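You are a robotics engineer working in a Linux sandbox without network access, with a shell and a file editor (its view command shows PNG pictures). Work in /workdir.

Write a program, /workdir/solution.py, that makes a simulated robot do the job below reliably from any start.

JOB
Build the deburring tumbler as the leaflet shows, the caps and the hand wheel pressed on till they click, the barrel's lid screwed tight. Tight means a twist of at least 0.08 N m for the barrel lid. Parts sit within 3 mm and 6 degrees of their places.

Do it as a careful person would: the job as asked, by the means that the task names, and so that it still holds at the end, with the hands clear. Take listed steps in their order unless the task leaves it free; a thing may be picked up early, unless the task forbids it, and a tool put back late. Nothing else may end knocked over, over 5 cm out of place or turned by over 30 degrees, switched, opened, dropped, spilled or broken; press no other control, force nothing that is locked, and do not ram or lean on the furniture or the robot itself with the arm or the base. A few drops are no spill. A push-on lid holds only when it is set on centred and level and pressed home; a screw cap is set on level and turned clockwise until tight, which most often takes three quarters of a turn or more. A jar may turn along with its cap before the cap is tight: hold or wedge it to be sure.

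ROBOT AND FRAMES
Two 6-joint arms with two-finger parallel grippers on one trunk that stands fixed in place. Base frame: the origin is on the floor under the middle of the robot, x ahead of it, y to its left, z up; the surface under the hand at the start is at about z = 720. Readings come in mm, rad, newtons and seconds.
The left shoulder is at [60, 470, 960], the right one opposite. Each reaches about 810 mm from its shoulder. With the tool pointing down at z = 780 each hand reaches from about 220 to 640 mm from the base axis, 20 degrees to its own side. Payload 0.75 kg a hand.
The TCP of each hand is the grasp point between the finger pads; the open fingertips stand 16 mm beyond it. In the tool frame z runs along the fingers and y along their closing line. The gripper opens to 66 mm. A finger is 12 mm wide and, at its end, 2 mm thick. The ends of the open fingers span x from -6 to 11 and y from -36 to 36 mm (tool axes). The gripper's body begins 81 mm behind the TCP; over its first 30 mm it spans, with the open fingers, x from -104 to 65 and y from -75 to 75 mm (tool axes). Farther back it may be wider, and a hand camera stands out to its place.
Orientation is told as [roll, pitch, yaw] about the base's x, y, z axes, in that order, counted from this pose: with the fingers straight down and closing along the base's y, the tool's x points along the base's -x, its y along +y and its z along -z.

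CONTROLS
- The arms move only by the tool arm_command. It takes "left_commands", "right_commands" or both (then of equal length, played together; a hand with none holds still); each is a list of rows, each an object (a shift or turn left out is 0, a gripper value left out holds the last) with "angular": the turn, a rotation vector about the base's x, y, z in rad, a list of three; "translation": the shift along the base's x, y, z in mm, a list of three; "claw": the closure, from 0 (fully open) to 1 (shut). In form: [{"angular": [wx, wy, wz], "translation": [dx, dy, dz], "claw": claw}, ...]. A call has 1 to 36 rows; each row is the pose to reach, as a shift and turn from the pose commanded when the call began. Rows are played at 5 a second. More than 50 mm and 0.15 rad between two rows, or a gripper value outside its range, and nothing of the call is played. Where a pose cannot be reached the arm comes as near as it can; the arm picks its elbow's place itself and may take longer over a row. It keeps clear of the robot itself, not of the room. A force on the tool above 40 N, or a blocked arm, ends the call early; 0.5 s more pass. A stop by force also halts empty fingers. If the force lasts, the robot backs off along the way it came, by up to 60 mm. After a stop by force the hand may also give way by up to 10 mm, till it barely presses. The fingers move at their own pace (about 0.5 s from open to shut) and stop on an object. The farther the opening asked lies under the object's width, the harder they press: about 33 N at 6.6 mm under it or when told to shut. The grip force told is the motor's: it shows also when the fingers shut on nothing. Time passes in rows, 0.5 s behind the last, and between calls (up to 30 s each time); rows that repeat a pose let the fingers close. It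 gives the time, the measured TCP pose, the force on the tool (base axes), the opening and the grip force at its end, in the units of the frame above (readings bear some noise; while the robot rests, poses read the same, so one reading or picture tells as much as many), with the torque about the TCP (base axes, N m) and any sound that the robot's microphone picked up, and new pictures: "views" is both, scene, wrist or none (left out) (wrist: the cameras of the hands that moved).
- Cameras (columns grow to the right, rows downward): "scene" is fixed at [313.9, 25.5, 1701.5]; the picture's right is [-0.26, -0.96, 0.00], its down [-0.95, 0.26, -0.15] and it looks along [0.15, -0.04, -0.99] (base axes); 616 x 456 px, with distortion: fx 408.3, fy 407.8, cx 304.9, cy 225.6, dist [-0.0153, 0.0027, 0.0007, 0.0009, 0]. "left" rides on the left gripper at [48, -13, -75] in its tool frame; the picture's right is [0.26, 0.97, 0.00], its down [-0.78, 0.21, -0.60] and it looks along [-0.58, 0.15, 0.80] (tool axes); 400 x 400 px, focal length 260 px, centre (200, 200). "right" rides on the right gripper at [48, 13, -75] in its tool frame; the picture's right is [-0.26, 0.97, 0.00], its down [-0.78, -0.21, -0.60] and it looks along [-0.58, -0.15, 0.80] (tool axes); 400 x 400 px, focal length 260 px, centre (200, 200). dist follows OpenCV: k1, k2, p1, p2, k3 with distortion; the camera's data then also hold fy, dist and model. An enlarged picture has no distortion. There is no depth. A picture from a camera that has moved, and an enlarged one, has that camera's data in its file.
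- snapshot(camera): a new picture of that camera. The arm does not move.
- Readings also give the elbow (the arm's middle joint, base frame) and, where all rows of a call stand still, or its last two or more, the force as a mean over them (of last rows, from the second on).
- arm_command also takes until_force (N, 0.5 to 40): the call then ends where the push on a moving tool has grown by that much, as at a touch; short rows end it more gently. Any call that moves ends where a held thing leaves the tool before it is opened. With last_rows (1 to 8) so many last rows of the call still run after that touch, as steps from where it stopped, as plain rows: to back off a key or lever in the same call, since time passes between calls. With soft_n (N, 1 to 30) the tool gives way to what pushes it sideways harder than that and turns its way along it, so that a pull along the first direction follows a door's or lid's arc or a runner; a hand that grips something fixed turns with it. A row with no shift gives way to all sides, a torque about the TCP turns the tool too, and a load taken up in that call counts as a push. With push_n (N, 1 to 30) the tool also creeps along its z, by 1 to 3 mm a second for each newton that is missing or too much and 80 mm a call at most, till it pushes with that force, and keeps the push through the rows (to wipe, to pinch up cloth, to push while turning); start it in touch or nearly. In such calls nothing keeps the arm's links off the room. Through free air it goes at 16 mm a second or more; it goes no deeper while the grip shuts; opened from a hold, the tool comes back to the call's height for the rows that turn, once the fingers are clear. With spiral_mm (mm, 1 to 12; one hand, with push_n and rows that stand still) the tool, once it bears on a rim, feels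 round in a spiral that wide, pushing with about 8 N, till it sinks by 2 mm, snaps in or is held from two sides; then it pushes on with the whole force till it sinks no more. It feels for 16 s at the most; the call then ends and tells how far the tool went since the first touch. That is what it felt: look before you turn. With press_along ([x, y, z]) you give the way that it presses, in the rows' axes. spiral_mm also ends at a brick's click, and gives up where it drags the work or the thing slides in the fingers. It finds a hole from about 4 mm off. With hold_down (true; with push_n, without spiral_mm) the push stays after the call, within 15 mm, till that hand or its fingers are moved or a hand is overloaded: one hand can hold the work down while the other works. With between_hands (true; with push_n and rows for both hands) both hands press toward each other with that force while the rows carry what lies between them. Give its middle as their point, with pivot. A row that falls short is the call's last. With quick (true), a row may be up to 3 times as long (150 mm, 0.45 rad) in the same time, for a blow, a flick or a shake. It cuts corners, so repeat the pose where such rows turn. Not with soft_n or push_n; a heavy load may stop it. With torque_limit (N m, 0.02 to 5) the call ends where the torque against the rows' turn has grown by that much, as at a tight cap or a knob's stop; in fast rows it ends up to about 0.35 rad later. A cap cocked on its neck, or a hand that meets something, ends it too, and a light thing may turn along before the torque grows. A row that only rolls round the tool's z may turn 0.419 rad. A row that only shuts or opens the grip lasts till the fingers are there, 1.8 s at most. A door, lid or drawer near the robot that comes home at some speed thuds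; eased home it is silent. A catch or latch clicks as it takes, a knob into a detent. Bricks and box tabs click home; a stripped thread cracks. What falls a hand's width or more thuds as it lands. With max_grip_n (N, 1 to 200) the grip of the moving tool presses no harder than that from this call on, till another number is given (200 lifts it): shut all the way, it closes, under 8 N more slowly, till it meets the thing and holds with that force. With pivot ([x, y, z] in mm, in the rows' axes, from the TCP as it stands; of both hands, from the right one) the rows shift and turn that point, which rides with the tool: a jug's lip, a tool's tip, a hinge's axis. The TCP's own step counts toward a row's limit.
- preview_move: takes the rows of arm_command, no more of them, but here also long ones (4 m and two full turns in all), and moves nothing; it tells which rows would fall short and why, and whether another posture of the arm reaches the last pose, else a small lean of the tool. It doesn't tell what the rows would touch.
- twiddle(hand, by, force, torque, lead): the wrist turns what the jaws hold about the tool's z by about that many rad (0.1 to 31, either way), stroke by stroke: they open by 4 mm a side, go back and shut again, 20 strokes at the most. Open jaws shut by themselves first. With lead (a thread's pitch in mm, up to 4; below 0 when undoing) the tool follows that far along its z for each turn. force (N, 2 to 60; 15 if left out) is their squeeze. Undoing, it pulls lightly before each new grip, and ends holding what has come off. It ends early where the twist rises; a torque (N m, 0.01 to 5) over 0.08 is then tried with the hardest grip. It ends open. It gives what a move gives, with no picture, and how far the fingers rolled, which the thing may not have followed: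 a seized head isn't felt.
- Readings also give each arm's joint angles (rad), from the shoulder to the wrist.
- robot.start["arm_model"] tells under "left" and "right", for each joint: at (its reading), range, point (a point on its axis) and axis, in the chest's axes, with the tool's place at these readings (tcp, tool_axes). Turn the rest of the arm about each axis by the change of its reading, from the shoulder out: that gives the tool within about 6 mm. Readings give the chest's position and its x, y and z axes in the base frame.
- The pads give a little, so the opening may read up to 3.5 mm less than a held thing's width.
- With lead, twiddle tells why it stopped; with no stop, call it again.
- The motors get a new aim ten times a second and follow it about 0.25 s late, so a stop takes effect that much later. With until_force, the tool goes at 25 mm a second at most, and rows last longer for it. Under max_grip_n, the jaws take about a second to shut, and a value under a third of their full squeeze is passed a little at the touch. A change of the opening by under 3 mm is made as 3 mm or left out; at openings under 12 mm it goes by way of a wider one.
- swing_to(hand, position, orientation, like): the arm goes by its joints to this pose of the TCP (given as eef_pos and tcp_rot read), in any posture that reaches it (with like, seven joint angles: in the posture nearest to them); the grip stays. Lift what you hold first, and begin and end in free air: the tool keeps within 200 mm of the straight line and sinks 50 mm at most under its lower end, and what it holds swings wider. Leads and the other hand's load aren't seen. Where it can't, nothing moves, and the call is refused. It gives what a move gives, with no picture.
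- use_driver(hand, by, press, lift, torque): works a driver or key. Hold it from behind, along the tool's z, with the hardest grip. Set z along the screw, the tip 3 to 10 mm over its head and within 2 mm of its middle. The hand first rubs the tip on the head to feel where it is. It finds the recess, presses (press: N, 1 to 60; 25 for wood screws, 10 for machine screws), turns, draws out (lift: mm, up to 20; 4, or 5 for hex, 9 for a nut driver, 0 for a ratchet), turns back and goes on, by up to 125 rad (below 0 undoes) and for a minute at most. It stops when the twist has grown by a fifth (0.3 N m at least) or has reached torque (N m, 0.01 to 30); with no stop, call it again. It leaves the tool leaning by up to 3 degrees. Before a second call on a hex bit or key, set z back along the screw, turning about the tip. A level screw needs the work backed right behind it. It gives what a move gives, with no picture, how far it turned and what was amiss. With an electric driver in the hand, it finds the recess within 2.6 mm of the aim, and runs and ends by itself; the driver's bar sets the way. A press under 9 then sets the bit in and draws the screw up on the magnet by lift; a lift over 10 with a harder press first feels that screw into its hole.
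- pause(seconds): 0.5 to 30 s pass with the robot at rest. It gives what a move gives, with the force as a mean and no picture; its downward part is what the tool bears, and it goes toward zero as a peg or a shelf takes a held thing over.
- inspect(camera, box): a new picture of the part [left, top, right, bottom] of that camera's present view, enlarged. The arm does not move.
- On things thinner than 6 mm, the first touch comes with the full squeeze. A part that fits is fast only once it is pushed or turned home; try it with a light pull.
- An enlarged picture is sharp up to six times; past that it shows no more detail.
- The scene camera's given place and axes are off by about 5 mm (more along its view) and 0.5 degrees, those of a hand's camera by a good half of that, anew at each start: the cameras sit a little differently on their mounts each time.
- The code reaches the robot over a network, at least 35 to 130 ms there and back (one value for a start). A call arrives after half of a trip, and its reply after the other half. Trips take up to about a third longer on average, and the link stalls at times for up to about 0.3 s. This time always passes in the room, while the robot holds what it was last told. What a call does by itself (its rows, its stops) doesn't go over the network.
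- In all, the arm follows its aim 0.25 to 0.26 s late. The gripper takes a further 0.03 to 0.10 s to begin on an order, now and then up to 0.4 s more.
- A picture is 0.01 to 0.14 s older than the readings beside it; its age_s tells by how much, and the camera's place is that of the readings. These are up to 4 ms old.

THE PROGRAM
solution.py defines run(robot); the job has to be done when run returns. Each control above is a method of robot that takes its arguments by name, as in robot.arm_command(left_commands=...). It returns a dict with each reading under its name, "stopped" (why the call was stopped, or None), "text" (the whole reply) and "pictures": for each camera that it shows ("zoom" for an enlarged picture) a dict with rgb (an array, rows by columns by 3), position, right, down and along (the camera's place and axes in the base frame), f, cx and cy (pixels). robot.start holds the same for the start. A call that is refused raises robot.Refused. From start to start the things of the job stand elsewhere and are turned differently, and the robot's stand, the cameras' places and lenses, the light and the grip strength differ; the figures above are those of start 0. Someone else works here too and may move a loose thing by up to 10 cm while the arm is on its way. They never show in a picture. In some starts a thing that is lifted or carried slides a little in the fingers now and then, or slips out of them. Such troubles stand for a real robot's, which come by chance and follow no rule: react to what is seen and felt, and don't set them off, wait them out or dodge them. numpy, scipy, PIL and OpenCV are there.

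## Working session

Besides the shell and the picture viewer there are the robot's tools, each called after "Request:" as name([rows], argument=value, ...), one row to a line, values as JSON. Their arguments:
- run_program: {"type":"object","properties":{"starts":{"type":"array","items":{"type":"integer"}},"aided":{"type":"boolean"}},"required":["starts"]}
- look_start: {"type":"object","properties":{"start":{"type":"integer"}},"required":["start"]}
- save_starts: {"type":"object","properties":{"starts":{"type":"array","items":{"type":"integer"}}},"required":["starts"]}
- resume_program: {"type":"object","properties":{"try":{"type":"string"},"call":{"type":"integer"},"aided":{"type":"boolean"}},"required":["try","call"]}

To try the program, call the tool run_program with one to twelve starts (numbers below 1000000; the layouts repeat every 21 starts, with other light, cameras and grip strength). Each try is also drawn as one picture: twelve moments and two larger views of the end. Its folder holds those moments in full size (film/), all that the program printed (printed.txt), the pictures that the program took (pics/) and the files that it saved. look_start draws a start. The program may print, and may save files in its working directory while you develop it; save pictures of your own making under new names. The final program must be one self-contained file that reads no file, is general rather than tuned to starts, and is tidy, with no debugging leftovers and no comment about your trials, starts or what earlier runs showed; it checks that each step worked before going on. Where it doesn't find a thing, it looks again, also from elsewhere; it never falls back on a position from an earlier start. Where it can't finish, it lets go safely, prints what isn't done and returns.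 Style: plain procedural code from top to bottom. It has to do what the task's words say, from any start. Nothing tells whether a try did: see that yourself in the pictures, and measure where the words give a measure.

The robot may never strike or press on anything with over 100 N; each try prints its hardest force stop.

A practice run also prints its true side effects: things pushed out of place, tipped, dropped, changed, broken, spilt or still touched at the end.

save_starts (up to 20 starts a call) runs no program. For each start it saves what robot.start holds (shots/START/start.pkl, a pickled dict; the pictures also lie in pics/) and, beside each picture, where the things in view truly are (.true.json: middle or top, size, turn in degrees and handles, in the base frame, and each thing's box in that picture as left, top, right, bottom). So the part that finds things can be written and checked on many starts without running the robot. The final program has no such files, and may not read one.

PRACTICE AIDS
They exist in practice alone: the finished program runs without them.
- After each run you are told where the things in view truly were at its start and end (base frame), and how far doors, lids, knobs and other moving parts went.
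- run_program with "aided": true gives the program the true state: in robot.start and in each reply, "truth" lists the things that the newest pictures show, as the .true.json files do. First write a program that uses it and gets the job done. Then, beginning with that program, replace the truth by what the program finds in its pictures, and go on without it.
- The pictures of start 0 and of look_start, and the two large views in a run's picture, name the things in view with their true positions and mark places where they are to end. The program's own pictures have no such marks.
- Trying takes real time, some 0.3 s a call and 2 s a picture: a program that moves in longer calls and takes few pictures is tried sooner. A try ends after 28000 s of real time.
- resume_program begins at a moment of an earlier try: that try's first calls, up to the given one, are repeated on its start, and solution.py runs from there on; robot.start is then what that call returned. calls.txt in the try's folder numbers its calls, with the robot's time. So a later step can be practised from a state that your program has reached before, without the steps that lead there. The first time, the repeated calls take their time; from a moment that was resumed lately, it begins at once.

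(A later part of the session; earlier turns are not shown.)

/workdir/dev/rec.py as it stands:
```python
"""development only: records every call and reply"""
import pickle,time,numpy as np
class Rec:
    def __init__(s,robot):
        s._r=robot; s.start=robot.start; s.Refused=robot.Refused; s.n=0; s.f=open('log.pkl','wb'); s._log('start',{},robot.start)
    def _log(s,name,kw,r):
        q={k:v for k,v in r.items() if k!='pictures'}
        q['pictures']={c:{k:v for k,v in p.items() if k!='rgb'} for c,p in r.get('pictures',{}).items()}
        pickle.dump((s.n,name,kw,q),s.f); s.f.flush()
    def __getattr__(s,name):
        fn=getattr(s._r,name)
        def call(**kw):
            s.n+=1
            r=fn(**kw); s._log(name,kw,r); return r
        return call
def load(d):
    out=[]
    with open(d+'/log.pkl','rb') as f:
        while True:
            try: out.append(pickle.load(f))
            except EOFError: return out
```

```bash
cd /workdir && cat src/i_handling.py src/h_planning.py
```

```text
# ---------------------------------------------------------------- picking up and putting down

def loose_parts():
    return [name for name in PARTS if name in S.things and S.things[name].shape and name not in S.fitted
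            and not carrier(name)]


def hand_view(hand):
    view = snapshot(hand)
    observe(view, hand + " fingers")
    return view


def check_table():
    """Makes sure that the scene camera shows no bare wood where a thing should stand; it tells of each spot once."""
    view = scene_view(apply(place("base"), WORK_AREA))
    for name in ["base"] + loose_parts():
        inside = outline(view, S.things[name].shape, place(name))
        scale = view.focal / norm(middle(name) - view.place[:3, 3])
        bare = likeness(view, "wood")[grown(1 - inside, 4 * scale) == 0]
        if len(bare) < 60 * scale ** 2 or bare.sum() < min(0.9 * len(bare), 1000 * scale ** 2) \
                or any(norm(spot - middle(name)) < 8 for spot in S.doubted):
            continue
        share = observe(view, name)
        if share is not None and share < 0.35:
            S.doubted.append(middle(name))
            raise Trouble(f"the {name} is no longer where it was")


def pushes(name, *sizes):
    """Upsets of a part that lies on something: for each size, a shift (mm) and a turn (degrees)."""
    upright = kind(name) in ROUND and abs(place(name)[2, 2]) > 0.7
    return [stirred(name, spread([shift, shift, 0], [0, 0, 0 if upright else angle])) for shift, angle in sizes]


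def aim_at(hand, name):
    """Looks at a part before the fingers; it may have been pushed a little."""
    before = middle(name)
    share = observe(hand_view(hand), name, 0.45, pushes(name, (1.5, 2), (6, 7))) or 0
    if share < (0.45 if norm(middle(name) - before) < 7 else 0.7):
        raise Trouble(f"the {name} is not where it was")


def grasp(name, hand, grip):
    """Shuts the fingers on a part, after a last look at it.  Gives the pose in which the part was."""
    travel(hand, backed(place(name) @ grip.approach, 40), claw=0.0)
    S.mishaps[name] += 1
    aim_at(hand, name)
    check_table()
    set_claw(hand, grip.opening)
    move(hand, backed(place(name) @ grip.approach, 28))
    move(hand, place(name) @ grip.approach, 10)
    trim(hand, place(name) @ grip.approach)
    if not seen(hand_view(hand), name, 0.3) or norm(difference(place(name) @ grip.approach, place(hand))[:3]) > 4:
        move(hand, backed(place(hand), 40))
        raise Trouble(f"the {name} is not between the fingers")
    origin = place(name) @ grip.approach @ inverse(grip.tool)
    shut(hand, grip.width, 18 if name == "barrel" else 200)
    hold(hand, name, grip)
    S.mishaps[name] = 0
    return origin


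def take(plan):
    say("==== take", plan.name, plan.hand, plan.detour, plan.grip.width, round(plan.effort, 1), inbase(plan.name))
    if plan.hand != S.busy:
        park(S.busy)
        S.busy = plan.hand
    relabel(plan.name, plan.taken)
    plan.origin = grasp(plan.name, plan.hand, plan.grip)
    S.carried[plan.hand] = plan
    move(plan.hand, shifted(place(plan.hand), Z * 30))
    find_held(plan.name, hand_view(plan.hand))


def hold(hand, name, grip):
    """The part now rides in the hand, centred and squared by the fingers."""
    adopt(name, hand)
    thing, ideal = S.things[name], inverse(grip.tool)
    spot = apply(grip.tool, PAD)
    rotation = turn(Y * turn_vector(thing.local[:3, :3] @ ideal[:3, :3].T)[1]) @ ideal[:3, :3]
    thing.local = pose(apply(thing.local, spot) * [1, 0, 1] - rotation @ spot, rotation)
    about_pads = lever(thing.local, PAD)
    rows = np.zeros((6, len(S.covariance)))
    rows[:, thing.slot] = np.linalg.inv(about_pads) @ np.diag([1, 0, 1, 0, 1, 0]) @ about_pads
    rewrite(name, rows)
    shake(name, spread([0.4, 0.2, 0.4], [0.4, 0.7, 0.4]))


def shaken(name, sigma, slide=np.zeros(6)):
    """The covariance of a held part's move about the pads, by this much in the tool's axes."""
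    root = np.linalg.solve(lever(S.things[name].local, PAD), np.c_[np.diag(sigma), slide])
    return root @ root.T


def shake(name, sigma):
    S.covariance[S.things[name].slot, S.things[name].slot] += shaken(name, sigma)


def find_held(name, view):
    """Looks at a held part, which may have slid in the fingers.  Tells whether it found it."""
    hand = carrier(name)
    if S.arms[hand].width < 5:
        raise Trouble(f"the {name} has slipped out of the fingers")
    down = np.r_[place(hand)[2, :3] * [1, 0, 1], 0, 0, 0]
    found = seen(view, name, 0.5, [shaken(name, spread([shift, 0.1, shift], [0.2, swing, 0.2]), down * slide)
                                   for shift, slide, swing in ((0.4, 1.5, 1.5), (1.5, 3, 4), (2, 8, 15))])
    say("hold", name, found, fmt(difference(S.things[name].local, inverse(S.carried[hand].grip.tool))))
    return found


def check_hold(name, view):
    """Makes sure that a part is still held well enough to be fitted."""
    if not find_held(name, view):
        raise Trouble(f"the {name} is not seen in the fingers as it was taken")
    slid = S.things[name].local @ S.carried[carrier(name)].grip.tool
    across, _, outward = apply(slid, PAD) - PAD
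    if outward > 5.5 or abs(across) > 8 or norm(turn_vector(slid[:3, :3])) > (20 if name == "barrel" else 12) * DEG:
        raise Trouble(f"the {name} has slid in the fingers")


def tool_for(name, goal):
    """The pose of the hand that brings its part to the goal."""
    return goal @ inverse(place(name)) @ place(carrier(name))


def let_go(name, parent, opening):
    """Opens the fingers and backs away."""
    hand = carrier(name)
    relax(hand)
    set_claw(hand, opening)
    adopt(name, parent)
    S.carried.pop(hand, None)
    move(hand, backed(place(hand), 35))


def put_down(name, spot):
    """Sets a held part down at a pose, and looks at it."""
    hand = carrier(name)
    travel(hand, shifted(tool_for(name, spot), Z * 25))
    find_held(name, hand_view(hand))
    goal = tool_for(name, spot)
    move(hand, shifted(goal, Z * 4), 10)
    trim(hand, shifted(goal, Z * 4), 2.0)
    move(hand, shifted(goal, Z * -1), 3)
    press(hand, [shifted(goal, Z * -2)], -2 * Z, place(name)[:3, 3])
    let_go(name, "table", S.carried[hand].grip.opening)
    put(name, "table", pose(np.r_[place(name)[:2, 3], spot[2, 3]], spot[:3, :3]), spread([0.5, 0.5, 0.03], 0.03))
    S.mishaps[name] = 2
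    aim_at(hand, name)
    S.mishaps[name] = 0


def put_back(plan):
    """Sets a held part down where it was taken, or else wherever the hand can."""
    name, hand = plan.name, plan.hand
    if S.arms[hand].width < 5:
        raise Trouble("it has slipped out of the fingers")
    move(hand, shifted(place(hand), 18 * (place("base")[:3, :3] @ plan.step.way if plan.step else Z)))
    find_held(name, hand_view(hand))
    for rest in [None] + RESTS[kind(name)]:
        for spot in [plan.origin] if rest is None else [stage for _, stages in free_spots(name, rest) for stage in stages]:
            effort, side = easiest(hand, name, spot, inverse(S.things[name].local), plan.grip.width + 5)
            if effort < np.inf:
                return put_down(name, spot @ side)
    put_down(name, plan.origin)


def fetch(hand, names, goal):
    """Takes one of the parts with a grip that reaches the goal, moving it nearer or turning it first if need be."""
    plan = choose_way(hand, names, goal)
    for _ in range(5):
        take(plan)
        if not plan.detour:
            return plan
        put_down(plan.name, plan.goal)
        plan = choose_fitting(hand, plan.name, place(plan.name), goal) or choose_way(hand, [plan.name], goal)
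    raise Trouble(f"no grip takes the {plan.name} to its place")


def view_from(hand, point, azimuth, spin, distance):
    """Takes a hand to where its camera looks at the point.  Tells whether there is such a pose."""
    for tilt in np.arange(0, 0.8, 0.1):
        tool = gaze(hand, point, aimed(bearing(hand, point) + azimuth, tilt, spin), distance)
        if easy_posture(hand, tool, 580) is not None and min(hand_gaps(tool, 66, obstacles(hand))) > 25:
            travel(hand, tool, claw=0.0)
            return True
    return False


def calibrate(hand):
    """Learns the arm's and its camera's errors from several views of the base."""
    good = 0
    for azimuth, spin, distance in ((0, 0, 270), (0.5, 0, 215), (-0.5, 0, 215), (0, 0.3, 200)):
        if view_from(hand, apply(place("base"), [0, 0, 20]), azimuth, spin, distance):
            view = hand_view(hand)
            if not good:
                balance_colours(view)
            good += seen(view, "base")
    if good < 2:
        raise Trouble(f"the {hand} camera does not see the base where it was")
    S.calibrated.add(hand)

# ---------------------------------------------------------------- choosing a grip

PAD = np.array([3.9, 0.0, 10.0])
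LYING = pose(rotation=np.c_[Z, -Y, X])
SLANT = 20 * DEG
AXIS = 77.8
BARREL = pose([43.3, 0, AXIS], turn(-Y * np.pi / 2))
LID_HOME = 86.0


def kind(name):
    return name.split()[0]


def grips(height, azimuth, tilts, width, frame=np.eye(4), cost=0.0, short=0.0, skews=(0,)):
    """Ways to hold a part, the best first: the tool's pose in the part's frame.

    The pads are at the given height, short of the part's axis by so much.  With a skew the hand comes in askew,
    and the part turns to face the fingers as they close.
    """
    result = []
    for skew in skews:
        for tilt in tilts:
            rotation = aimed(azimuth * DEG, tilt * DEG)
            tool = pose(Z * height - turn(Z * azimuth * DEG) @ X * short - rotation @ PAD, rotation)
            result.append(SimpleNamespace(
                tool=inverse(frame) @ tool, approach=inverse(frame) @ pose(rotation=turn(Z * skew * DEG)) @ tool,
                width=width, opening=min(66, width + 14 + abs(skew) / 3),
                cost=cost + abs(tilt - tilts[0]) / 60 + abs(skew) / 8))
    return result


ROLLERS = ("drive", "idle")
ROUND = ("wheel", "barrel", "lid")
ROLLER_GRIPS = grips(0, 180, (15, 10, 5, 25, 35, 40, 45), 18, LYING) + grips(0, 0, (0, 10, -10), 18, LYING, 1) \
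    + grips(0, 180, (25, 15, 35), 18, LYING, 1.5, short=18)
FITTING_GRIPS = {
    "pan": grips(18.5, 180, (10, 0, 20), 57),
    "block": grips(33, 180, (25, 20, 30), 24),
    "drive": ROLLER_GRIPS,
    "idle": ROLLER_GRIPS,
    "cap": grips(9.5, 180, (20, 15, 10, 25), 30),
    "wheel": grips(13, 180, (-25, -20, -30, -15, -35), 40),
    "barrel": grips(66, 180, (78, 74, 82, 86), 56),
    "lid": grips(9, 180, (70, 66, 74), 33, short=1.5)}
MOVING_GRIPS = {
    "pan": grips(18.5, 180, (10, 0, 20, 30, 40), 57),
    "block": grips(36, 180, (20, 10, 0, 30, 40, 50), 24) + grips(27, 90, (20, 10, 0, 30, 40, 50), 16)
    + grips(40, 180, (50, 58), 24, cost=1.5, short=3, skews=(0, 12, -12, 24, -24))
    + grips(29, 90, (48, 55), 16, cost=1.5, short=5, skews=(0, 12, -12, 24, -24)),
    "cap": grips(9.5, 180, (10, 0, 20, 30, 40), 30) + grips(9.5, 90, (10, 0, 20, 30, 40), 22),
    "wheel": grips(13, 180, (10, 0, 20, 30, 40), 40),
    "barrel": grips(70, 180, (40, 30, 20, 50, 60, 65), 56) + grips(76, 180, (65, 60, 70), 56, cost=1.5, short=4)
    + grips(78, 180, (65, 70), 56, cost=3, short=10),
    "lid": grips(9, 180, (10, 0, 20, 30, 40), 33)}


# The ways a part can lie, the one in which it is taken for fitting first.
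UPRIGHT, ON_SIDE, ON_EDGE, OVERTURNED = np.eye(3), LYING[:3, :3], turn(Z * np.pi / 2) @ turn(X * np.pi / 2), turn(Y * np.pi)
RESTS = {"block": [UPRIGHT, ON_SIDE, ON_EDGE, OVERTURNED], "cap": [UPRIGHT, ON_SIDE, ON_EDGE, OVERTURNED],
         "wheel": [UPRIGHT, ON_SIDE, OVERTURNED], "lid": [UPRIGHT, ON_SIDE], "barrel": [UPRIGHT, ON_SIDE],
         "pan": [UPRIGHT], "drive": [ON_SIDE], "idle": [ON_SIDE]}
# The lines along which a part can be gripped from all round: height on its axis, azimuth of the hand, width.
SPANS = {"pan": [(10, 180, 57)], "block": [(23, 180, 24), (21, 90, 16)], "cap": [(6.5, 180, 30), (9, 90, 22)],
         "wheel": [(12, 180, 40)], "lid": [(7, 180, 33)], "barrel": [(48, 180, 56)], "drive": [(0, 180, 18)],
         "idle": [(0, 180, 18)]}


def resting(part, rotation):
    """The pose of a part that lies with these axes on the level z = 0, around the origin."""
    shape = SHAPES[part]
    centre = rotation @ shape.middle
    return pose([-centre[0], -centre[1], -(np.vstack(shape.bodies) @ rotation[2]).min()], rotation)


def turning_grips(name):
    """Ways to hold a part that has fallen, or is to be turned over."""
    result, shape = [], S.things[name].shape
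    for height, azimuth, width in SPANS[kind(name)]:
        for tilt in range(-180, 180, 15):
            for short in (0, 2.5, 5):
                grip = grips(height, azimuth, (tilt,), width, cost=short / 4)[0]
                grip.tool = grip.approach = backed(grip.tool, short)
                if gap_to(apply(inverse(grip.tool), cloud(shape)), [(HAND, np.eye(4), HAND.middle)]) > 5:
                    result.append(grip)
    return result


def symmetries(hand, name, frame, rolls):
    """Turns about its axis that leave a part as it is, each with its cost.

    A round part is taken facing the arm if it stands, and from above or with one of the rolls if it lies.
    """
    if kind(name) in ROUND and abs(frame[2, 2]) > 0.7:
        facing = (bearing(hand, frame[:3, 3]) - heading(-frame[:3, 0])) * np.sign(frame[2, 2])
        options = [(turn(Z * (facing + step * 15 * DEG)), 0) for step in range(-6, 7)]
    elif kind(name) in ROUND + ROLLERS:
        options = [(turn(Z * (roll + half) * DEG) @ turn(X * flip), abs(roll) / 15)
                   for roll in rolls for half in (0, 180) for flip in ((0, np.pi) if name == "idle" else (0,))]
    else:
        options = [(np.eye(3), 0), (turn(Z * np.pi), 0)]
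    return [(pose(rotation=rotation), cost) for rotation, cost in options]


def backed(tool, distance):
    return shifted(tool, -tool[:3, 2] * distance)


def strain(hand, tool):
    """How awkward it is for the arm to come to a pose and to lift from it; infinite if it cannot."""
    if tool[2, 2] > 0:
        return np.inf
    joints, postures = np.zeros(6), []
    for at in (backed(tool, 40), tool, shifted(tool, Z * 40)):
        joints = easy_posture(hand, at, near=joints)
        if joints is None:
            return np.inf
        postures.append(joints)
    span = norm(apply(tool, S.arms[hand].wrist) - S.arms[hand].shoulder)
    stretch = max(0, span - 560) / 30 + max(0, postures[1][1] - 1.1) * 15
    return 0.4 * abs(postures[1][3]) + np.ptp(postures, axis=0)[3] + 0.25 * abs(joints[5]) + stretch


def surroundings(name):
    """All obstacles but a part and the hands."""
    return obstacles("", [name] + [hand + part for hand in HANDS for part in ("", " fingers")])


def crowding(hand, name, tool, opening):
    """How near the hand comes to other things at a grip and on the way in; infinite if too near."""
    if over_table(apply(tool, np.vstack(finger_shape(round(opening)).bodies))) < 0.3:
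        return np.inf
    things = surroundings(name)
    fingers, body = np.min([hand_gaps(backed(tool, back), opening, things) for back in (0, 20, 40)], axis=0)
    return np.inf if fingers < 1 or body < 5 else 4 / fingers + 10 / body


def easiest(hand, name, frame, tool, opening, rolls=(0,)):
    """The effort of a grip on a part in the given pose, and which of the part's like sides to take."""
    options = [(strain(hand, frame @ change @ tool) + cost, change) for change, cost in symmetries(hand, name, frame, rolls)]
    best = np.inf, None
    for effort, change in sorted(options, key=lambda option: option[0]):
        if effort < best[0]:
            effort += crowding(hand, name, frame @ change @ tool, opening)
            best = min(best, (effort, change), key=lambda option: option[0])
    return best


def takings(hands, name, start, choices):
    """The ways to take a part in a pose, the easiest first: effort, hand, grip and side."""
    result = []
    for hand in hands:
        for grip in choices:
            effort, side = easiest(hand, name, start, grip.approach, grip.opening, (0, 10, -10, 20, -20))
            if effort < np.inf:
                result.append((effort + grip.cost, hand, grip, side))
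    return sorted(result, key=lambda option: option[0])


def choose(name, options, goal):
    """The best of these takings whose grip also brings the part to the goal, or None."""
    best = None
    for effort, hand, grip, taken in options:
        if effort < (best.effort if best else np.inf):
            more, side = easiest(hand, name, goal, grip.tool, grip.width + 5)
            if effort + more < (best.effort if best else np.inf):
                best = SimpleNamespace(name=name, effort=effort + more, hand=hand, grip=grip, taken=taken,
                                       goal=goal @ side, detour=False, step=None)
    return best


def choose_fitting(hand, name, start, goal):
    return choose(name, takings([hand], name, start, FITTING_GRIPS[kind(name)]), goal)


def free_spots(name, rest):
    """Spots along the table's near edge, the roomiest first, each with the poses in which the part has room there."""
    things, points = surroundings(name), cloud(S.things[name].shape)
    yaws = (0,) if kind(name) in ROUND and rest is not ON_SIDE else (0, 25, -25, 50, -50)
    yaws += (180, 205, 155) if rest is not UPRIGHT and len(yaws) > 1 else ()
    abreast, spots = apply(inverse(place("edge")), place("base")[:3, 3])[0], []
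    for x in range(-90, 211, 30):
        for y in (80, 60) if x < 120 else (80, 120, 160, 200):
            spot = place("edge") @ pose([abreast + x, y, 0])
            stages = [spot @ resting(kind(name), turn(Z * yaw * DEG) @ rest) for yaw in yaws]
            room = gap_to(apply(stages[0], points), things)
            if room > 12:
                spots.append((abs(x) / 30 - room, spot, [stage for stage in stages if gap_to(apply(stage, points), things, 9) > 8]))
    return [spot[1:] for spot in sorted(spots, key=lambda spot: spot[0])]


def choose_detour(hand, name, goal):
    """The best way to put a part where the hand can take it on to its goal, or else a quarter turn nearer to that."""
    part, now = kind(name), inverse(place("table")) @ place(name)
    standing = part in MOVING_GRIPS and now[2, 2] > 0.995 and abs(now[2, 3]) < 2
    choices = MOVING_GRIPS[part] if standing else turning_grips(name)
    options = takings(HANDS, name, place(name), choices)
    for rank, rest in enumerate(RESTS[part][:1 if standing else None] if options else ()):
        plans = []
        for spot, stages in free_spots(name, rest):
            for stage in stages:
                plan = choose(name, options, stage)
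                if plan and rank:
                    nearer = spot @ resting(part, ON_SIDE if rest is OVERTURNED else UPRIGHT)
                    onward = choose(name, takings(["right"], name, stage, choices), nearer)
                else:
                    onward = plan and choose_fitting(hand, name, stage, goal)
                if onward:
                    plan.effort, plan.detour = plan.effort + onward.effort + 0.5 + 5 * rank, True
                    plans.append(plan)
            if len(plans) >= 8:
                break
        if plans:
            return min(plans, key=lambda plan: plan.effort)
    return None


def choose_way(hand, names, goal):
    """A way to bring one of these parts to the goal, straight or by a detour.

    Those farthest back go first, before the growing tumbler stands in the way.
    """
    plans = []
    for name in sorted(names, key=lambda name: -apply(inverse(place("edge")), middle(name))[1]):
        plans += filter(None, [choose_fitting(hand, name, place(name), goal)])
        if all(plan.effort > 4 and kind(name) not in ROLLERS for plan in plans):
            plans += filter(None, [choose_detour(hand, name, goal)])
        if any(plan.effort < 7 for plan in plans):
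            break
    if not plans:
        raise Trouble(f"no grip takes the {kind(names[0])} to its place")
    return min(plans, key=lambda plan: plan.effort)
```

```bash
cd /workdir && cat src/l_job.py src/f_motion.py
```

```text
# ---------------------------------------------------------------- the job

def step(part, goal, fit, opening, way=Z, hand="right", coming=None):
    """A step of the leaflet: the part's place on the base, how it is fitted, and the pose in which it comes."""
    return SimpleNamespace(part=part, goal=goal, fit=fit, opening=opening, way=way, hand=hand, coming=coming)


LID = pose(BARREL[:3, 3] - LID_HOME * X, turn(X * 45 * DEG) @ BARREL[:3, :3])
STEPS = [
    step("pan", pose([0, 0, 10]), sink_pan, 66),
    *[step("block", pose([x, y, 10]), sink_block, 30) for x, y in SOCKETS[::-1]],
    step("drive", shifted(LYING, [0, -21, 47.4]), lay_roller, 26),
    step("idle", shifted(LYING, [0, 21, 47.4]), lay_roller, 26),
    *[step("cap", pose([x, y, 47]), click_cap, 36) for x, y in SOCKETS],
    step("wheel", pose([91, -21, 47.3], turn(X * np.pi) @ LYING[:3, :3]), push_wheel, 54, X),
    step("barrel", BARREL, lay_barrel, 66, coming=swivelled(BARREL, [0, 0, 66], SLANT)),
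    step("lid", LID, screw_lid, 50, -X, "left", shifted(LID, [-10, 0, 4]))]


def steps_left():
    return [todo for todo in STEPS if not any(todo is done for done in S.fitted.values())]


def misfit(name, goal):
    """How far a part is from its place, as a share of what is allowed."""
    now = inverse(place("base")) @ place(name)
    angle = angle_between(now[:3, 2], goal[:3, 2])
    if name == "idle":
        angle = min(angle, np.pi - angle)
    elif kind(name) not in ROUND + ROLLERS:
        angle = max(angle, abs(wrap(heading(now[:3, 0]) - heading(goal[:3, 0]), np.pi)))
    centre = S.things[name].shape.middle
    return max(norm(apply(now, centre) - apply(goal, centre)) / 3, angle / (6 * DEG))


def in_place(view, name):
    """Whether a picture shows a fitted part at its place; None if it cannot tell.

    A part that is fast on another may lean with that, and is still fitted.
    """
    allowed = 4 if kind(name) in ("cap", "wheel") or "lid" in S.fitted else 1.45
    share = observe(view, name, 0.4, [stirred(name, spread(size, 1.5 * size)) for size in (1, 3)])
    say("in place", name, share, round(misfit(name, S.fitted[name].goal), 2), inbase(name))
    return None if share is None or 0.25 < share < 0.4 else share >= 0.4 and misfit(name, S.fitted[name].goal) < allowed


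def fix_in_place(name):
    """A part that is seated is where its seat holds it."""
    if kind(name) not in ("barrel", "lid"):
        settle(name, "base", S.fitted[name].goal, spread([0.4, 0.4, 0.5], 0.5))


def fit_held(todo, name, goal):
    """Fits a held part, in up to three tries."""
    for _ in range(3):
        if todo.fit(name, goal):
            return
        say("FIT FAILED", name)
        if todo.hand not in S.carried:
            raise Trouble(f"the {name} is not fast")
        relax(todo.hand)
        if clicked():
            return
        move(todo.hand, shifted(place(todo.hand), place("base")[:3, :3] @ todo.way * 15))
        shake(name, spread([0.7, 0.1, 0.7], [0.2, 5, 0.2]))
    raise Trouble(f"the {name} does not go into its place")


def do_step(todo):
    names = [name for name in loose_parts() if kind(name) == todo.part]
    if not names:
        raise Trouble(f"no {todo.part} is to be seen")
    if todo.part == "lid" and misfit("lid", todo.goal) < 3:
        if not screw_lid_on("lid", todo.goal):
            raise Trouble("the lid is not tight")
        S.fitted["lid"] = todo
        return
    fallen = [name for name in names if S.mishaps[name] > 1]
    plan = fetch(todo.hand, fallen or names, place("base") @ (todo.goal if todo.coming is None else todo.coming))
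    name, plan.step, S.sounds = plan.name, todo, ""
    fit_held(todo, name, inverse(place("base")) @ plan.goal if todo.coming is None else todo.goal)
    S.fitted[name] = todo
    if carrier(name):
        let_go(name, "base", todo.opening)
        view = hand_view(todo.hand)
        observe(view, "base")
        if not in_place(view, name) and not clicked():
            raise Trouble(f"the {name} is not seen at its place")
        fix_in_place(name)
    say("done", name, true(name))


def free_hand(hand):
    """Puts back what a hand carries, lets go of anything else, and parks the hand."""
    arm, plan = S.arms[hand], S.carried.get(hand)
    relax(hand)
    if plan and plan.step and clicked():
        S.fitted[plan.name] = plan.step
    elif plan:
        try:
            put_back(plan)
        except (Trouble, S.robot.Refused) as trouble:
            print(f"The {plan.name} was not put back:", trouble)
            say("TROUBLE in put_back", trouble)
            S.mishaps[plan.name] = 2
    S.carried.pop(hand, None)
    if arm.width < 60:
        set_claw(hand, arm.width + 10)
    for name in load_of(hand):
        adopt(name, "base")
    if min(hand_gaps(place(hand), arm.width, obstacles(hand))) < 10:
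        move(hand, backed(place(hand), 35))
    park(hand)


def base_view():
    return scene_view(apply(place("base"), corners([-110, -60, 0], [110, 60, 60])))


def check_base():
    if "base" in S.things:
        stir("base", spread([0.7, 0.7, 0], [0, 0, 0.4]))
    if not ("base" in S.things and seen(base_view(), "base", 0.35)) and not find_base():
        raise Trouble("the base is not to be seen")
    if "leaflet" not in S.things and not find_surroundings():
        raise Trouble("the leaflet is not to be seen")


def held_down(todo):
    """Whether a part that was fitted later keeps this one in its place."""
    above = {"pan": ROLLERS, "block": ROLLERS, "drive": ("cap",), "idle": ("cap",)}.get(todo.part, ())
    return any(other.part in above and other.goal[1, 3] * todo.goal[1, 3] >= 0 for other in S.fitted.values())


def still_fitted(name, view):
    """Whether a fitted part is at its place; if the scene camera denies that, the right hand's camera decides."""
    fix_in_place(name)
    if held_down(S.fitted[name]) or in_place(view, name) is not False:
        return True
    for azimuth in (0.5, -0.5):
        fix_in_place(name)
        if view_from("right", middle(name), azimuth, 0, 190):
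            closer = hand_view("right")
            observe(closer, "base")
            if in_place(closer, name):
                return True
    return False


def still_there(name):
    """Whether the scene camera shows a loose part where it was thought to be."""
    if name not in S.things or not S.things[name].shape or S.mishaps[name] > 1:
        return False
    view = scene_view(apply(place(name), np.vstack(S.things[name].shape.bodies)))
    if S.things[name].parent != "table":
        return seen(view, name, 0.4, [stirred(name, spread(size, 1.5 * size)) for size in (0.5, 3)])
    return seen(view, name, 0.5, pushes(name, (1.5, 2))) and agreement(view, kind(name), place(name), in_the_way(view, name)) > 0.3


def survey():
    """Finds the base and the loose parts afresh, and checks what has been fitted."""
    check_base()
    view = base_view()
    for name in list(S.fitted)[::-1]:
        if still_fitted(name, view):
            fix_in_place(name)
        else:
            del S.fitted[name]
    park("right")
    last = {name: forget(name) for name in PARTS if name not in S.fitted and not still_there(name)}
    lost = [name for name in last if S.mishaps[name] < 2]
    lost = lost and find_parts(lost, scene_view(apply(place("base"), WORK_AREA)))
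    if "rest" not in S.things and not set(ROLLERS) & set(lost):
        centre = (place("drive")[:3, 3] + place("idle")[:3, 3]) / 2
        settle("rest", "table", pose(centre * [1, 1, 0], turn(Z * heading(place("drive")[:3, 2]))), np.zeros(6), REST)
    for hand in HANDS:
        if hand not in S.calibrated:
            calibrate(hand)
            park(hand)
            find_surroundings()
    lost = [name for name in last if (name in lost or S.mishaps[name] > 1) and not track_down(name, last[name])]
    for hand, x, y in (("left", -190, -60), ("right", 170, -60), ("right", 170, 90), ("right", -60, 60), ("left", 0, -120)):
        if lost and view_from(hand, apply(place("base"), [x, y, 0]), 0, 0, 260):
            lost = find_parts(lost, hand_view(hand))
            park(hand)
    for name in loose_parts():
        for todo in steps_left()[:1]:
            if kind(name) == todo.part and todo.part not in ("cap", "wheel", "lid") and misfit(name, todo.goal) < 0.8:
                adopt(name, "base")
                S.fitted[name] = todo
    say("survey", lost, [(name, inbase(name)) for name in loose_parts()])


def lean_of_blocks():
    """How far the caps stand beside their places, at the most."""
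    view, caps = base_view(), [name for name in S.fitted if kind(name) == "cap"]
    observe(view, "base")
    for name in caps:
        fix_in_place(name)
        in_place(view, name)
    say("lean", [offset(name, S.fitted[name].goal).round(1) for name in caps])
    return max(norm(offset(name, S.fitted[name].goal)[:2]) for name in caps)


def sits_true():
    """Whether the barrel lies between the flanges on upright blocks.  If not, it is lifted and set down again."""
    upright = lean_of_blocks() < 2
    good = np.all(abs(face_barrel() - 0.7 * Z) < [2.5, 2.2, 2]) and upright
    if not good:
        grip_barrel()
        let_go("barrel", "base", 66)
    park("right")
    return good


def run(robot):
    set_up(robot)
    setbacks, finished = [], False
    while not finished and len(setbacks) < 30 and setbacks.count(len(steps_left())) < 6:
        try:
            for hand in HANDS:
                free_hand(hand)
            survey()
            finished = not steps_left() and sits_true()
            for todo in steps_left():
                do_step(todo)
        except (Trouble, robot.Refused) as trouble:
            print("Trouble:", trouble)
            say("TROUBLE", trouble)
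        setbacks.append(len(steps_left()))
    for hand in () if finished else HANDS:
        try:
            free_hand(hand)
        except (Trouble, robot.Refused) as trouble:
            print("Trouble:", trouble)
    undone = ", ".join(todo.part for todo in steps_left()) or "setting the barrel true on the rollers"
    print("The tumbler is built." if finished else f"Not done: {undone}")

# ---------------------------------------------------------------- moving
# A joint moves only when its aim leads it by its friction's worth, so each aim is set ahead by that much.

STIFFNESS = np.array([72.0, 195.0, 175.0, 40.0, 42.0, 20.0])


def slack(arm, joints):
    """The middle and the half width of the range of leads under which each joint stands still."""
    tool, axes, points = chain(arm, joints)
    wrist, tip = np.cross(axes, points[4] - points)[:, 2], np.cross(axes, tool[:3, 3] - points)[:, 2]
    sag = (wrist * [0, 23.0, 21.1, 0, 0, 0] + tip * [0, 17.6, 7.9, 43.7, 18.8, 0]) * 1e-6
    return sag, np.array([2.7, 2.75, 10.3, 2.2, 2.7, 1.9]) * 1e-3 + abs(sag) * [0, 0.57, -0.53, 0, 0, 0]


def at_rest(arm, joints):
    """The aim under which the joints stay, pressing on nothing."""
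    return joints + slack(arm, joints)[0]


def joints_for(hand, target, near=None):
    """The readings at which the hand truly is at the target."""
    arm = S.arms[hand]
    flange = target @ inverse(S.things[hand].local)
    near = (arm.joints if near is None else near) + arm.offsets
    joints = posture(arm, flange, near, 603.0, -0.02)
    if joints is None:
        raise Trouble(f"the {hand} arm cannot reach {np.round(target[:3, 3])}")
    return refine(arm, flange, joints, near[3]) - arm.offsets


def cut_short(hand, reply):
    return reply["stopped"] or (hand + " hand out of reach" in reply["text"] and "out of reach")


def command(aims, claw=None, **options):
    """Plays a list of joint aims for each hand that is given."""
    for hand, path in aims.items():
        start = forward(S.arms[hand], S.arms[hand].aim)
        steps = [difference(forward(S.arms[hand], joints), start) for joints in path]
        options[hand + "_commands"] = [dict(translation=step[:3].tolist(), angular=step[3:].tolist(),
                                            **({} if claw is None else {"claw": claw})) for step in steps]
    reply = take_readings(S.robot.arm_command(**options))
    for hand, path in aims.items():
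        arm = S.arms[hand]
        arm.aim = path[-1]
        if cut_short(hand, reply):
            arm.aim, arm.wish, arm.bias, arm.in_step = at_rest(arm, arm.joints), arm.joints, np.zeros(6), False
    return reply


def take_aim(hand):
    """Makes the commanded pose known again, in free air."""
    arm = S.arms[hand]
    if not arm.in_step:
        arm.aim = at_rest(arm, arm.joints)
        aim = forward(arm, arm.aim)
        take_readings(S.robot.swing_to(hand=hand, position=aim[:3, 3].tolist(), like=S.readings[hand + "_joint angles"],
                                       orientation=Rotation.from_matrix(aim[:3, :3] @ FLIP).as_euler("xyz").tolist()))
        arm.in_step = True


def lead(hand, path, start):
    """The aims under which the joints follow a path."""
    arm = S.arms[hand]
    centre, band = slack(arm, start)
    share, aims = np.clip((arm.aim - arm.bias - start - centre) / band, -1, 1), []
    for last, joints in zip([start, *path], path):
        centre, band = slack(arm, joints)
        share = np.clip(share + (joints - last) / 0.0012, -1, 1)
        aims.append(joints + centre + share * band)
    return aims


def paced(hand, path, pace):
    """Points along a joint path, one for each row, that start and stop gently."""
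    poses = [forward(S.arms[hand], joints) for joints in path]
    steps = np.array([difference(b, a) for a, b in zip(poses, poses[1:])])
    rows = np.r_[0, np.cumsum(np.max([np.linalg.norm(steps[:, :3], axis=1) / pace,
                                      np.linalg.norm(steps[:, 3:], axis=1) / min(0.1, pace / 150),
                                      abs(np.diff(path, axis=0)).max(1) / 0.15], axis=0) + 1e-6)]
    count = int(np.ceil(rows[-1])) + 2
    speed = np.minimum(1.0, np.minimum(np.arange(count) + 1, count - np.arange(count)) / 3)
    marks = np.cumsum(speed) / speed.sum() * rows[-1]
    return np.array([np.interp(marks, rows, column) for column in np.transpose(path)]).T


def divided(arm, aims):
    """The aims, with more between those that lie too far apart for one row."""
    result = [arm.aim]
    for aim in aims:
        step = difference(forward(arm, aim), forward(arm, result[-1]))
        result += list(np.linspace(result[-1], aim, int(max(norm(step[:3]) / 45, norm(step[3:]) / 0.13)) + 2)[1:])
    return result[1:]


def follow(hand, path, pace=30.0, claw=None, bias=np.zeros(6)):
    """Moves along a joint path, at about pace mm a row.  The bias is a further lead, which makes a force."""
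    arm = S.arms[hand]
    aims = lead(hand, paced(hand, path, pace), path[0])
    aims = divided(arm, aims + np.linspace(arm.bias, bias, 4)[np.minimum(np.arange(len(aims)) + 1, 3)])
    arm.wish, arm.bias = path[-1], bias
    for part in np.array_split(aims, (len(aims) + 35) // 36):
        reason = cut_short(hand, command({hand: part}, claw))
        if reason:
            raise Trouble(f"the {hand} arm did not get there: {reason}")


def straight(hand, start, targets):
    """A joint path that takes the tool along lines from one pose to the next."""
    path = [start]
    for target in targets:
        now = forward(S.arms[hand], path[-1] + S.arms[hand].offsets) @ S.things[hand].local
        step = difference(target, now)
        count = int(max(norm(step[:3]) / 20, norm(step[3:]) / 0.08)) + 1
        for share in np.arange(1, count + 1) / count:
            path.append(joints_for(hand, nudged(now, step * share), path[-1]))
    return path


def move(hand, target, pace=15.0, claw=None):
    follow(hand, straight(hand, S.arms[hand].joints, [target]), pace, claw)


def bias_for(arm, force, point):
    """The lead that makes the hand push with a force (N) at a point."""
    return jacobian(arm, arm.joints + arm.offsets, point)[:3].T @ force / 1000 / STIFFNESS


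def press(hand, targets, force, point, pace=1.5):
    """Goes through poses while pushing."""
    follow(hand, straight(hand, S.arms[hand].wish, targets), pace, bias=bias_for(S.arms[hand], force, point))


def relax(hand):
    """Stops pressing, and stays."""
    arm = S.arms[hand]
    rest = at_rest(arm, arm.joints)
    command({hand: np.linspace(arm.aim, rest, int(abs(rest - arm.aim).sum() / 0.06) + 3)[1:]})
    arm.wish, arm.bias = arm.joints, np.zeros(6)


def trim(hand, target, tolerance=(1.0, 1.0, 1.5), tries=5):
    """Corrects the hand's pose in small steps, each time moving only the joints that are off."""
    arm = S.arms[hand]
    extra = np.zeros(6)
    for _ in range(tries):
        miss = difference(target, place(hand))
        if np.all(abs(miss[:3]) < tolerance) and norm(miss[3:]) < 0.7 * DEG:
            return
        before, (centre, band) = arm.joints, slack(arm, arm.joints)
        slope = jacobian(arm, arm.joints) / np.r_[np.broadcast_to(tolerance, 3), [0.6 * DEG] * 3][:, None]
        wanted, chosen = miss / np.r_[np.broadcast_to(tolerance, 3), [0.6 * DEG] * 3], np.ones(6, bool)
        for _ in range(6):
            step = np.zeros(6)
            step[chosen] = np.linalg.solve(slope[:, chosen].T @ slope[:, chosen] + 400 * np.eye(chosen.sum()),
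                                           slope[:, chosen].T @ wanted)
            least = np.where(chosen, abs(step), 1).argmin()
            if abs(step[least]) > 0.002 or chosen.sum() == 1:
                break
            chosen[least] = False
        command({hand: [before + step + centre + np.sign(step) * (band + extra)]})
        arm.wish = arm.joints
        extra = np.where(chosen & (abs(arm.joints - before) < 0.3 * abs(step)), extra + 0.002, 0)


def set_claw(hand, width):
    command({hand: [S.arms[hand].aim]}, float(np.clip(1 - width / 66, 0, 1)))


def shut(hand, width, force=200):
    """Shuts the fingers on something that is about so wide."""
    command({hand: [S.arms[hand].aim]}, 1.0, max_grip_n=force)
    if S.arms[hand].width > width + 2.5:
        command({hand: [S.arms[hand].aim] * 4}, 1.0)
    if not width - 6 < S.arms[hand].width < width + 2.5:
        raise Trouble(f"the {hand} fingers stopped at {S.arms[hand].width} mm, not at about {width}")
```

```bash
cd /workdir && ls runs | tail -30 | tr '\n' ' '; echo; for d in runs/03[5-9]* runs/04*; do grep -H -A3 "==== take lid left False" $d/printed.txt | grep -E "hold lid|TROUBLE" | head -2 | cut -c1-170; done; cat dev/dev.py | head -80; cat exp/full.py exp/rep.py
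```

```text
035_start9 036_start0 036_start1 036_start3 036_start4 036_start6 036_start9 037_start23 037_start26 037_start28 037_start29 037_start31 037_start32 037_start33 037_start34 038_start33 039_start35 039_start36 039_start37 039_start38 039_start39 039_start40 040_start42 040_start43 040_start44 040_start45 044_start137 044_start42 044_start43 044_start44 
"""development harness: loads the sources, records calls"""
import glob,sys,pickle,json,time,os
sys.path[:0]=['/workdir/dev','/workdir/tools']
from PIL import Image
import rec
np.set_printoptions(linewidth=200,suppress=True,precision=2)
BT=pose([491,-110,720],turn([0,0,-135*DEG]))
LOG=open('dev.txt','w') if '/runs/' in os.getcwd() else sys.stdout
def say(*a): print(f'[{getattr(S.robot,"n",0)}]',*a,file=LOG,flush=True)
def fmt(d): return str(np.r_[d[:3],d[3:]/DEG].round(2))
def overlay(view,items,blockers=(),k=2,gam=.8,col=(255,0,255),crop=None):
    im=cv2.resize((255*(np.clip(view.image,0,255)/255)**gam).astype(np.uint8),None,fx=k,fy=k,interpolation=cv2.INTER_CUBIC)
    A=[]
    for it in items:
        if isinstance(it,str): sh,pl,bl=S.things[it].shape,place(it),in_the_way(view,it)
        else: (sh,pl),bl=it,list(blockers)
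        P=visible_edges(view,sh,pl,bl)[0]
        for u in project(view,P):
            cv2.circle(im,tuple(np.round(((u+.5)*k-.5)*16).astype(int)),8,col,-1,cv2.LINE_AA,4);A.append(u*k)
    if crop and A:
        A=np.array(A);lo=np.maximum(A.min(0)-crop,0).astype(int);hi=(A.max(0)+crop).astype(int);im=im[lo[1]:hi[1],lo[0]:hi[0]]
    return im
def shot(view,names,tag='',k=2):
    view.place=place(view.camera+' camera')
    Image.fromarray(overlay(view,names,k=k)).save(f'o{S.robot.n:04d}{tag}.jpg',quality=88)
def from_truth(truth):
    """puts the parts where the truth says"""
    kinds={'chip pan':'pan','bearing block':'block','drive roller':'drive','idle roller':'idle','tumbler barrel':'barrel','bearing cap':'cap','hand wheel':'wheel','barrel lid':'lid','tumbler base':'base'}
    n={}
    for t in truth:
        k=kinds.get(t['name'])
        if not k: continue
        n[k]=n.get(k,0)+1;name=f'{k} {n[k]}' if k in('block','cap') else k
        c=np.array(t['centre']);R=turn(Z*t['yaw']*DEG)
        if k in('drive','idle'):
            a=turn(Z*(t['yaw']+90)*DEG)@X
            if a@BT[:3,0]<0:a=-a
            T=pose(c-a*(11 if k=='drive' else 0)-TABLE*Z,np.c_[Z,np.cross(a,Z),a]);sg=spread([.3,.6,.6],[.6,.1,.1])
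        else: T=pose([c[0],c[1],0],R);sg=spread([.5,.5,.03],[.03,.03,.5])
        settle(name,'table',T,sg,SHAPES[k])
    for t in truth:
        if t['name']=='leaflet' and t['size'][0]>400:
            R=turn(Z*t['yaw']*DEG);settle('leaflet','table',pose(np.r_[t['centre'][:2],0]-R@Y*96.5,R),spread(1,.1),LEAFLET)
    if 'leaflet' not in S.things: settle('leaflet','table',pose(apply(BT,[10,200,0])-TABLE*Z,BT[:3,:3]),spread(1,.1),LEAFLET)
    settle('edge','table',pose(apply(BT,[0,-200,0])-TABLE*Z,BT[:3,:3]),np.zeros(6))
    a,b=S.things['drive'].local,S.things['idle'].local;c=(a[:3,3]+b[:3,3])/2
    settle('rest','table',pose([c[0],c[1],0],turn(Z*heading(a[:3,2]))),spread(1,.1),REST)
def checkpoint(tag):
    d={k:v for k,v in S.__dict__.items() if k!='robot'};d['fitted']={n:[s is t for s in STEPS].index(True) for n,t in S.fitted.items()}
    for v in S.lenses.values(): v.maps={}
    pickle.dump((S.robot.n,d),open(f'cp_{tag}.pkl','wb'));say('checkpoint',tag)
def restore(robot,path):
    n,d=pickle.load(open(path,'rb'));S.sounds=[];S.__dict__.update(d);S.robot=robot;robot.n=n;S.fitted={n:STEPS[i] for n,i in S.fitted.items()}
    for name,t in S.things.items():
        k=name.split()[0]
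        if k in SHAPES and t.shape: t.shape=SHAPES[k]
        if name.endswith('fingers'): t.shape=finger_shape(S.arms[k].width)
    if 'trunk' in S.things: S.things['trunk'].shape=None
    S.trunk=TRUNK,inverse(pose([0,0,960])),apply(pose([0,0,960]),TRUNK.middle)
    if 'edge' not in S.things: settle('edge','table',pose(apply(BT,[0,-200,0])-TABLE*Z,BT[:3,:3]),np.zeros(6))
_observe=observe
def observe(view,name,*a,**k):
    c=view.camera+' camera';A=place(name);rel=inverse(place(c))@A;sd=np.sqrt(np.diag(doubt(name,c)))
    sh=_observe(view,name,*a,**k)
    if 'fingers' not in name or (sh or 0)<.7: say('  obs',view.camera,int(view.focal),name,sh and round(sh,2),fmt(difference(place(name),place(c)@rel)),'sd',fmt(sd))
    view.seen=getattr(view,'seen',[])+[name]
    if '/runs/' in os.getcwd():
        if not hasattr(view,'n'): view.n=S.robot.n
        view.place=place(c);Image.fromarray(overlay(view,view.seen,k=2 if view.camera!='scene' else 2)).save(f'o{view.n:04d}.jpg',quality=85)
    return sh
def st(hand,T=None):
    r=S.readings
    return f"{hand} "+(fmt(difference(place(hand),T)) if T is not None else '')+f" F{r[hand+'_contact_force']} w{r[hand+'_grip_width']} g{r[hand+'_grip_force']} t{r['clock']}"
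def extra(r): return [l for l in r['text'].split('\n') if not l.startswith(('left_','right_','clock','chest','truth','right joints','left joints','stops so far')) and l.strip()]
def inbase(name): return fmt(difference(inverse(place('base'))@place(name),np.eye(4)))

_command=command
def command(aims,claw=None,**o):
    r=_command(aims,claw,**o)
    e=extra(r)
_run=run
_do_step=do_step
def do_step(todo):
    checkpoint(f"{[s is todo for s in STEPS].index(True):02d}{todo.part}_{S.robot.n}");_do_step(todo)
def run(robot):
    import traceback
    try: _run(rec.Rec(robot))
    except Exception: say(traceback.format_exc());raise
    say('END',time.process_time())
class Again(Exception): pass
_poise=poise
def poise(name,goal,shift,*a,**k):
    if kind(name)=='cap' and shift[2]==3.5 and S.reps>0: raise Again()
    _poise(name,goal,shift,*a,**k)
_fit_held=fit_held
def fit_held(todo,name,goal):
    if todo.part in('block',):
        for S.reps in (2,1):
            try: ok=todo.fit(name,goal)
            except Again: ok=True
            if not ok: say('FIT FAILED',name)
            relax('right');move('right',shifted(place('right'),Z*18));shake(name, spread([0.7, 0.1, 0.7], [0.2, 5, 0.2]))
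        S.reps=0
    _fit_held(todo,name,goal)
S.reps=0
```

```bash
cd /workdir && for d in runs/03[5-9]* runs/04*; do f=$d/dev.txt; [ -f $f ] && awk -v d=$(basename $d) '/==== take lid left False/{p=1} p&&/(hold lid|TROUBLE)/{print d, $0; n++; if(n>=1) exit}' $f | cut -c1-150; done; awk '/==== take lid left False/{p=1} p{print; n++; if(n>14) exit}' runs/044_start44/dev.txt | cut -c1-170;  awk '/==== take lid left False/{p=1} p{print; n++; if(n>10) exit}' runs/044_start42/dev.txt | cut -c1-170
```

```text
037_start23 [637] hold lid True [ 1.04 -0.01  0.36 -0.01  1.49  0.05]
037_start26 [702] hold lid True [-0.72  0.01 -1.37 -0.    0.28  0.  ]
037_start28 [563] hold lid True [ 0.33  0.03 -0.71 -0.01  0.42  0.04]
037_start29 [722] hold lid True [ 3.   -0.02 -2.11  0.    0.03 -0.02]
037_start31 [644] hold lid True [ 0.93 -0.   -0.93  0.    1.5  -0.  ]
037_start32 [773] hold lid True [-0.57  0.01 -0.24 -0.   -0.    0.01]
037_start33 [734] hold lid True [-0.55  0.04  0.37 -0.02  0.08  0.05]
037_start34 [631] hold lid True [-0.82 -0.02 -0.4   0.04  0.16 -0.09]
039_start35 [611] hold lid True [ 1.21 -0.01 -0.26  0.01  1.61 -0.03]
039_start36 [700] hold lid True [ 1.15 -0.02  0.56  0.    0.    0.01]
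039_start37 [607] hold lid True [ 2.11  0.02 -0.94 -0.01  0.55  0.02]
039_start38 [664] hold lid True [ 0.3  -0.03  0.25 -0.01 -0.64  0.02]
039_start39 [670] hold lid True [-0.41 -0.03 -0.99 -0.01 -2.08  0.02]
039_start40 [532] hold lid True [ 0.99  0.05  0.81 -0.03  0.28  0.06]
044_start137 [695] hold lid True [-0.1  -0.01  0.66 -0.    0.35  0.02]
044_start42 [838] hold lid True [ 0.73  0.05 -0.38 -0.01  0.34  0.03]
044_start43 [914] hold lid True [ 2.11  0.01 -1.51  0.01 -0.14 -0.02]
044_start44 [761] TROUBLE the left fingers stopped at 0.0 mm, not at about 33
[751] ==== take lid left False 33 3.6 [   0.55 -139.66   -0.     -0.03   -0.      9.02]
[754]   obs left 259 lid 0.94 [-3.34  5.12 -1.97  0.15  0.07 -0.01] sd [1.24 1.22 0.89 0.27 0.28 0.29]
[760]   obs left 259 lid 0.95 [ 0.35  0.12 -0.9  -0.06 -0.04 -0.04] sd [1.02 1.22 0.52 0.26 0.27 0.29]
[761] TROUBLE the left fingers stopped at 0.0 mm, not at about 33
[768]   obs scene 2322 base 0.59 [ 0.31 -0.29  0.08  0.    0.02  0.08] sd [0.8  0.84 0.87 0.08 0.08 0.43]
[769]   obs scene 2322 barrel 0.94 [-0.16 -0.25  0.48 -0.1   0.11 -0.09] sd [0.54 0.6  1.1  1.35 1.38 0.33]
[769] in place barrel 0.9352194945399463 0.13 [ 43.4   -0.07  78.2   -0.01 -90.01  -0.03]
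[769]   obs scene 2322 wheel 0.9 [-1.08  0.41 -0.21 -0.46  0.44  0.04] sd [0.49 0.55 0.87 0.51 0.51 0.51]
[769] in place wheel 0.8977728131061524 0.38 [ 91.47 -22.05  47.09  -0.03  89.37   0.04]
[769]   obs scene 2322 cap 2 0.89 [-0.63  0.3  -0.43  1.92  3.4  -0.83] sd [0.43 0.5  0.92 0.51 0.51 0.51]
[769] in place cap 2 0.8946976583963026 0.65 [ 72.23 -21.66  46.59  -3.77  -1.02  -0.83]
[769]   obs scene 2322 cap 4 0.81 [ 0.21 -0.39  0.18  0.28 -0.21 -0.15] sd [0.44 0.48 0.91 0.51 0.51 0.51]
[769] in place cap 4 0.808106840036703 0.16 [72.13 21.42 47.17 -0.05  0.35 -0.15]
[769]   obs scene 2322 cap 3 0.75 [-0.03  0.29 -0.08  0.18  0.15 -0.04] sd [0.45 0.49 0.93 0.51 0.51 0.51]
[769] in place cap 3 0.7503932540938574 0.09 [-72.19 -21.22  46.92  -0.23   0.03  -0.04]
[827] ==== take lid left False 33 3.8 [  -1.64 -140.51    0.03   -0.01    0.      8.75]
[830]   obs left 259 lid 0.82 [ 0.6   1.66 -1.39  0.1   0.05  0.05] sd [1.23 1.17 0.86 0.27 0.28 0.29]
[835]   obs left 259 lid 0.6 [-0.    0.1  -0.39 -0.01 -0.03 -0.01] sd [0.93 1.03 0.53 0.26 0.27 0.28]
[838]   obs left 259 lid 0.67 [-0.12  0.25 -0.21  0.35  0.2   0.  ] sd [0.57 0.78 0.47 0.66 0.54 0.41]
[838] hold lid True [ 0.73  0.05 -0.38 -0.01  0.34  0.03]
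[840]   obs left 259 lid 0.73 [-0.17 -0.    0.14 -0.22  0.22 -0.27] sd [0.61 0.33 0.66 0.86 0.85 1.07]
[840] hold lid True [ 0.9   0.04 -0.51 -0.    0.75  0.  ]
[842]   obs left 259 base 0.74 [ 0.13 -0.12  0.3  -0.03  0.04  0.16] sd [1.03 0.95 0.89 0.27 0.28 0.32]
[842]   obs left 259 lid 0.71 [-0.21  0.07  0.19 -0.1   0.1  -0.14] sd [0.7  0.4  0.78 0.95 0.93 1.17]
[842] hold lid True [ 1.09  0.04 -0.74 -0.    0.95 -0.  ]
[846] hover [-20.28  -0.99   2.47]
```

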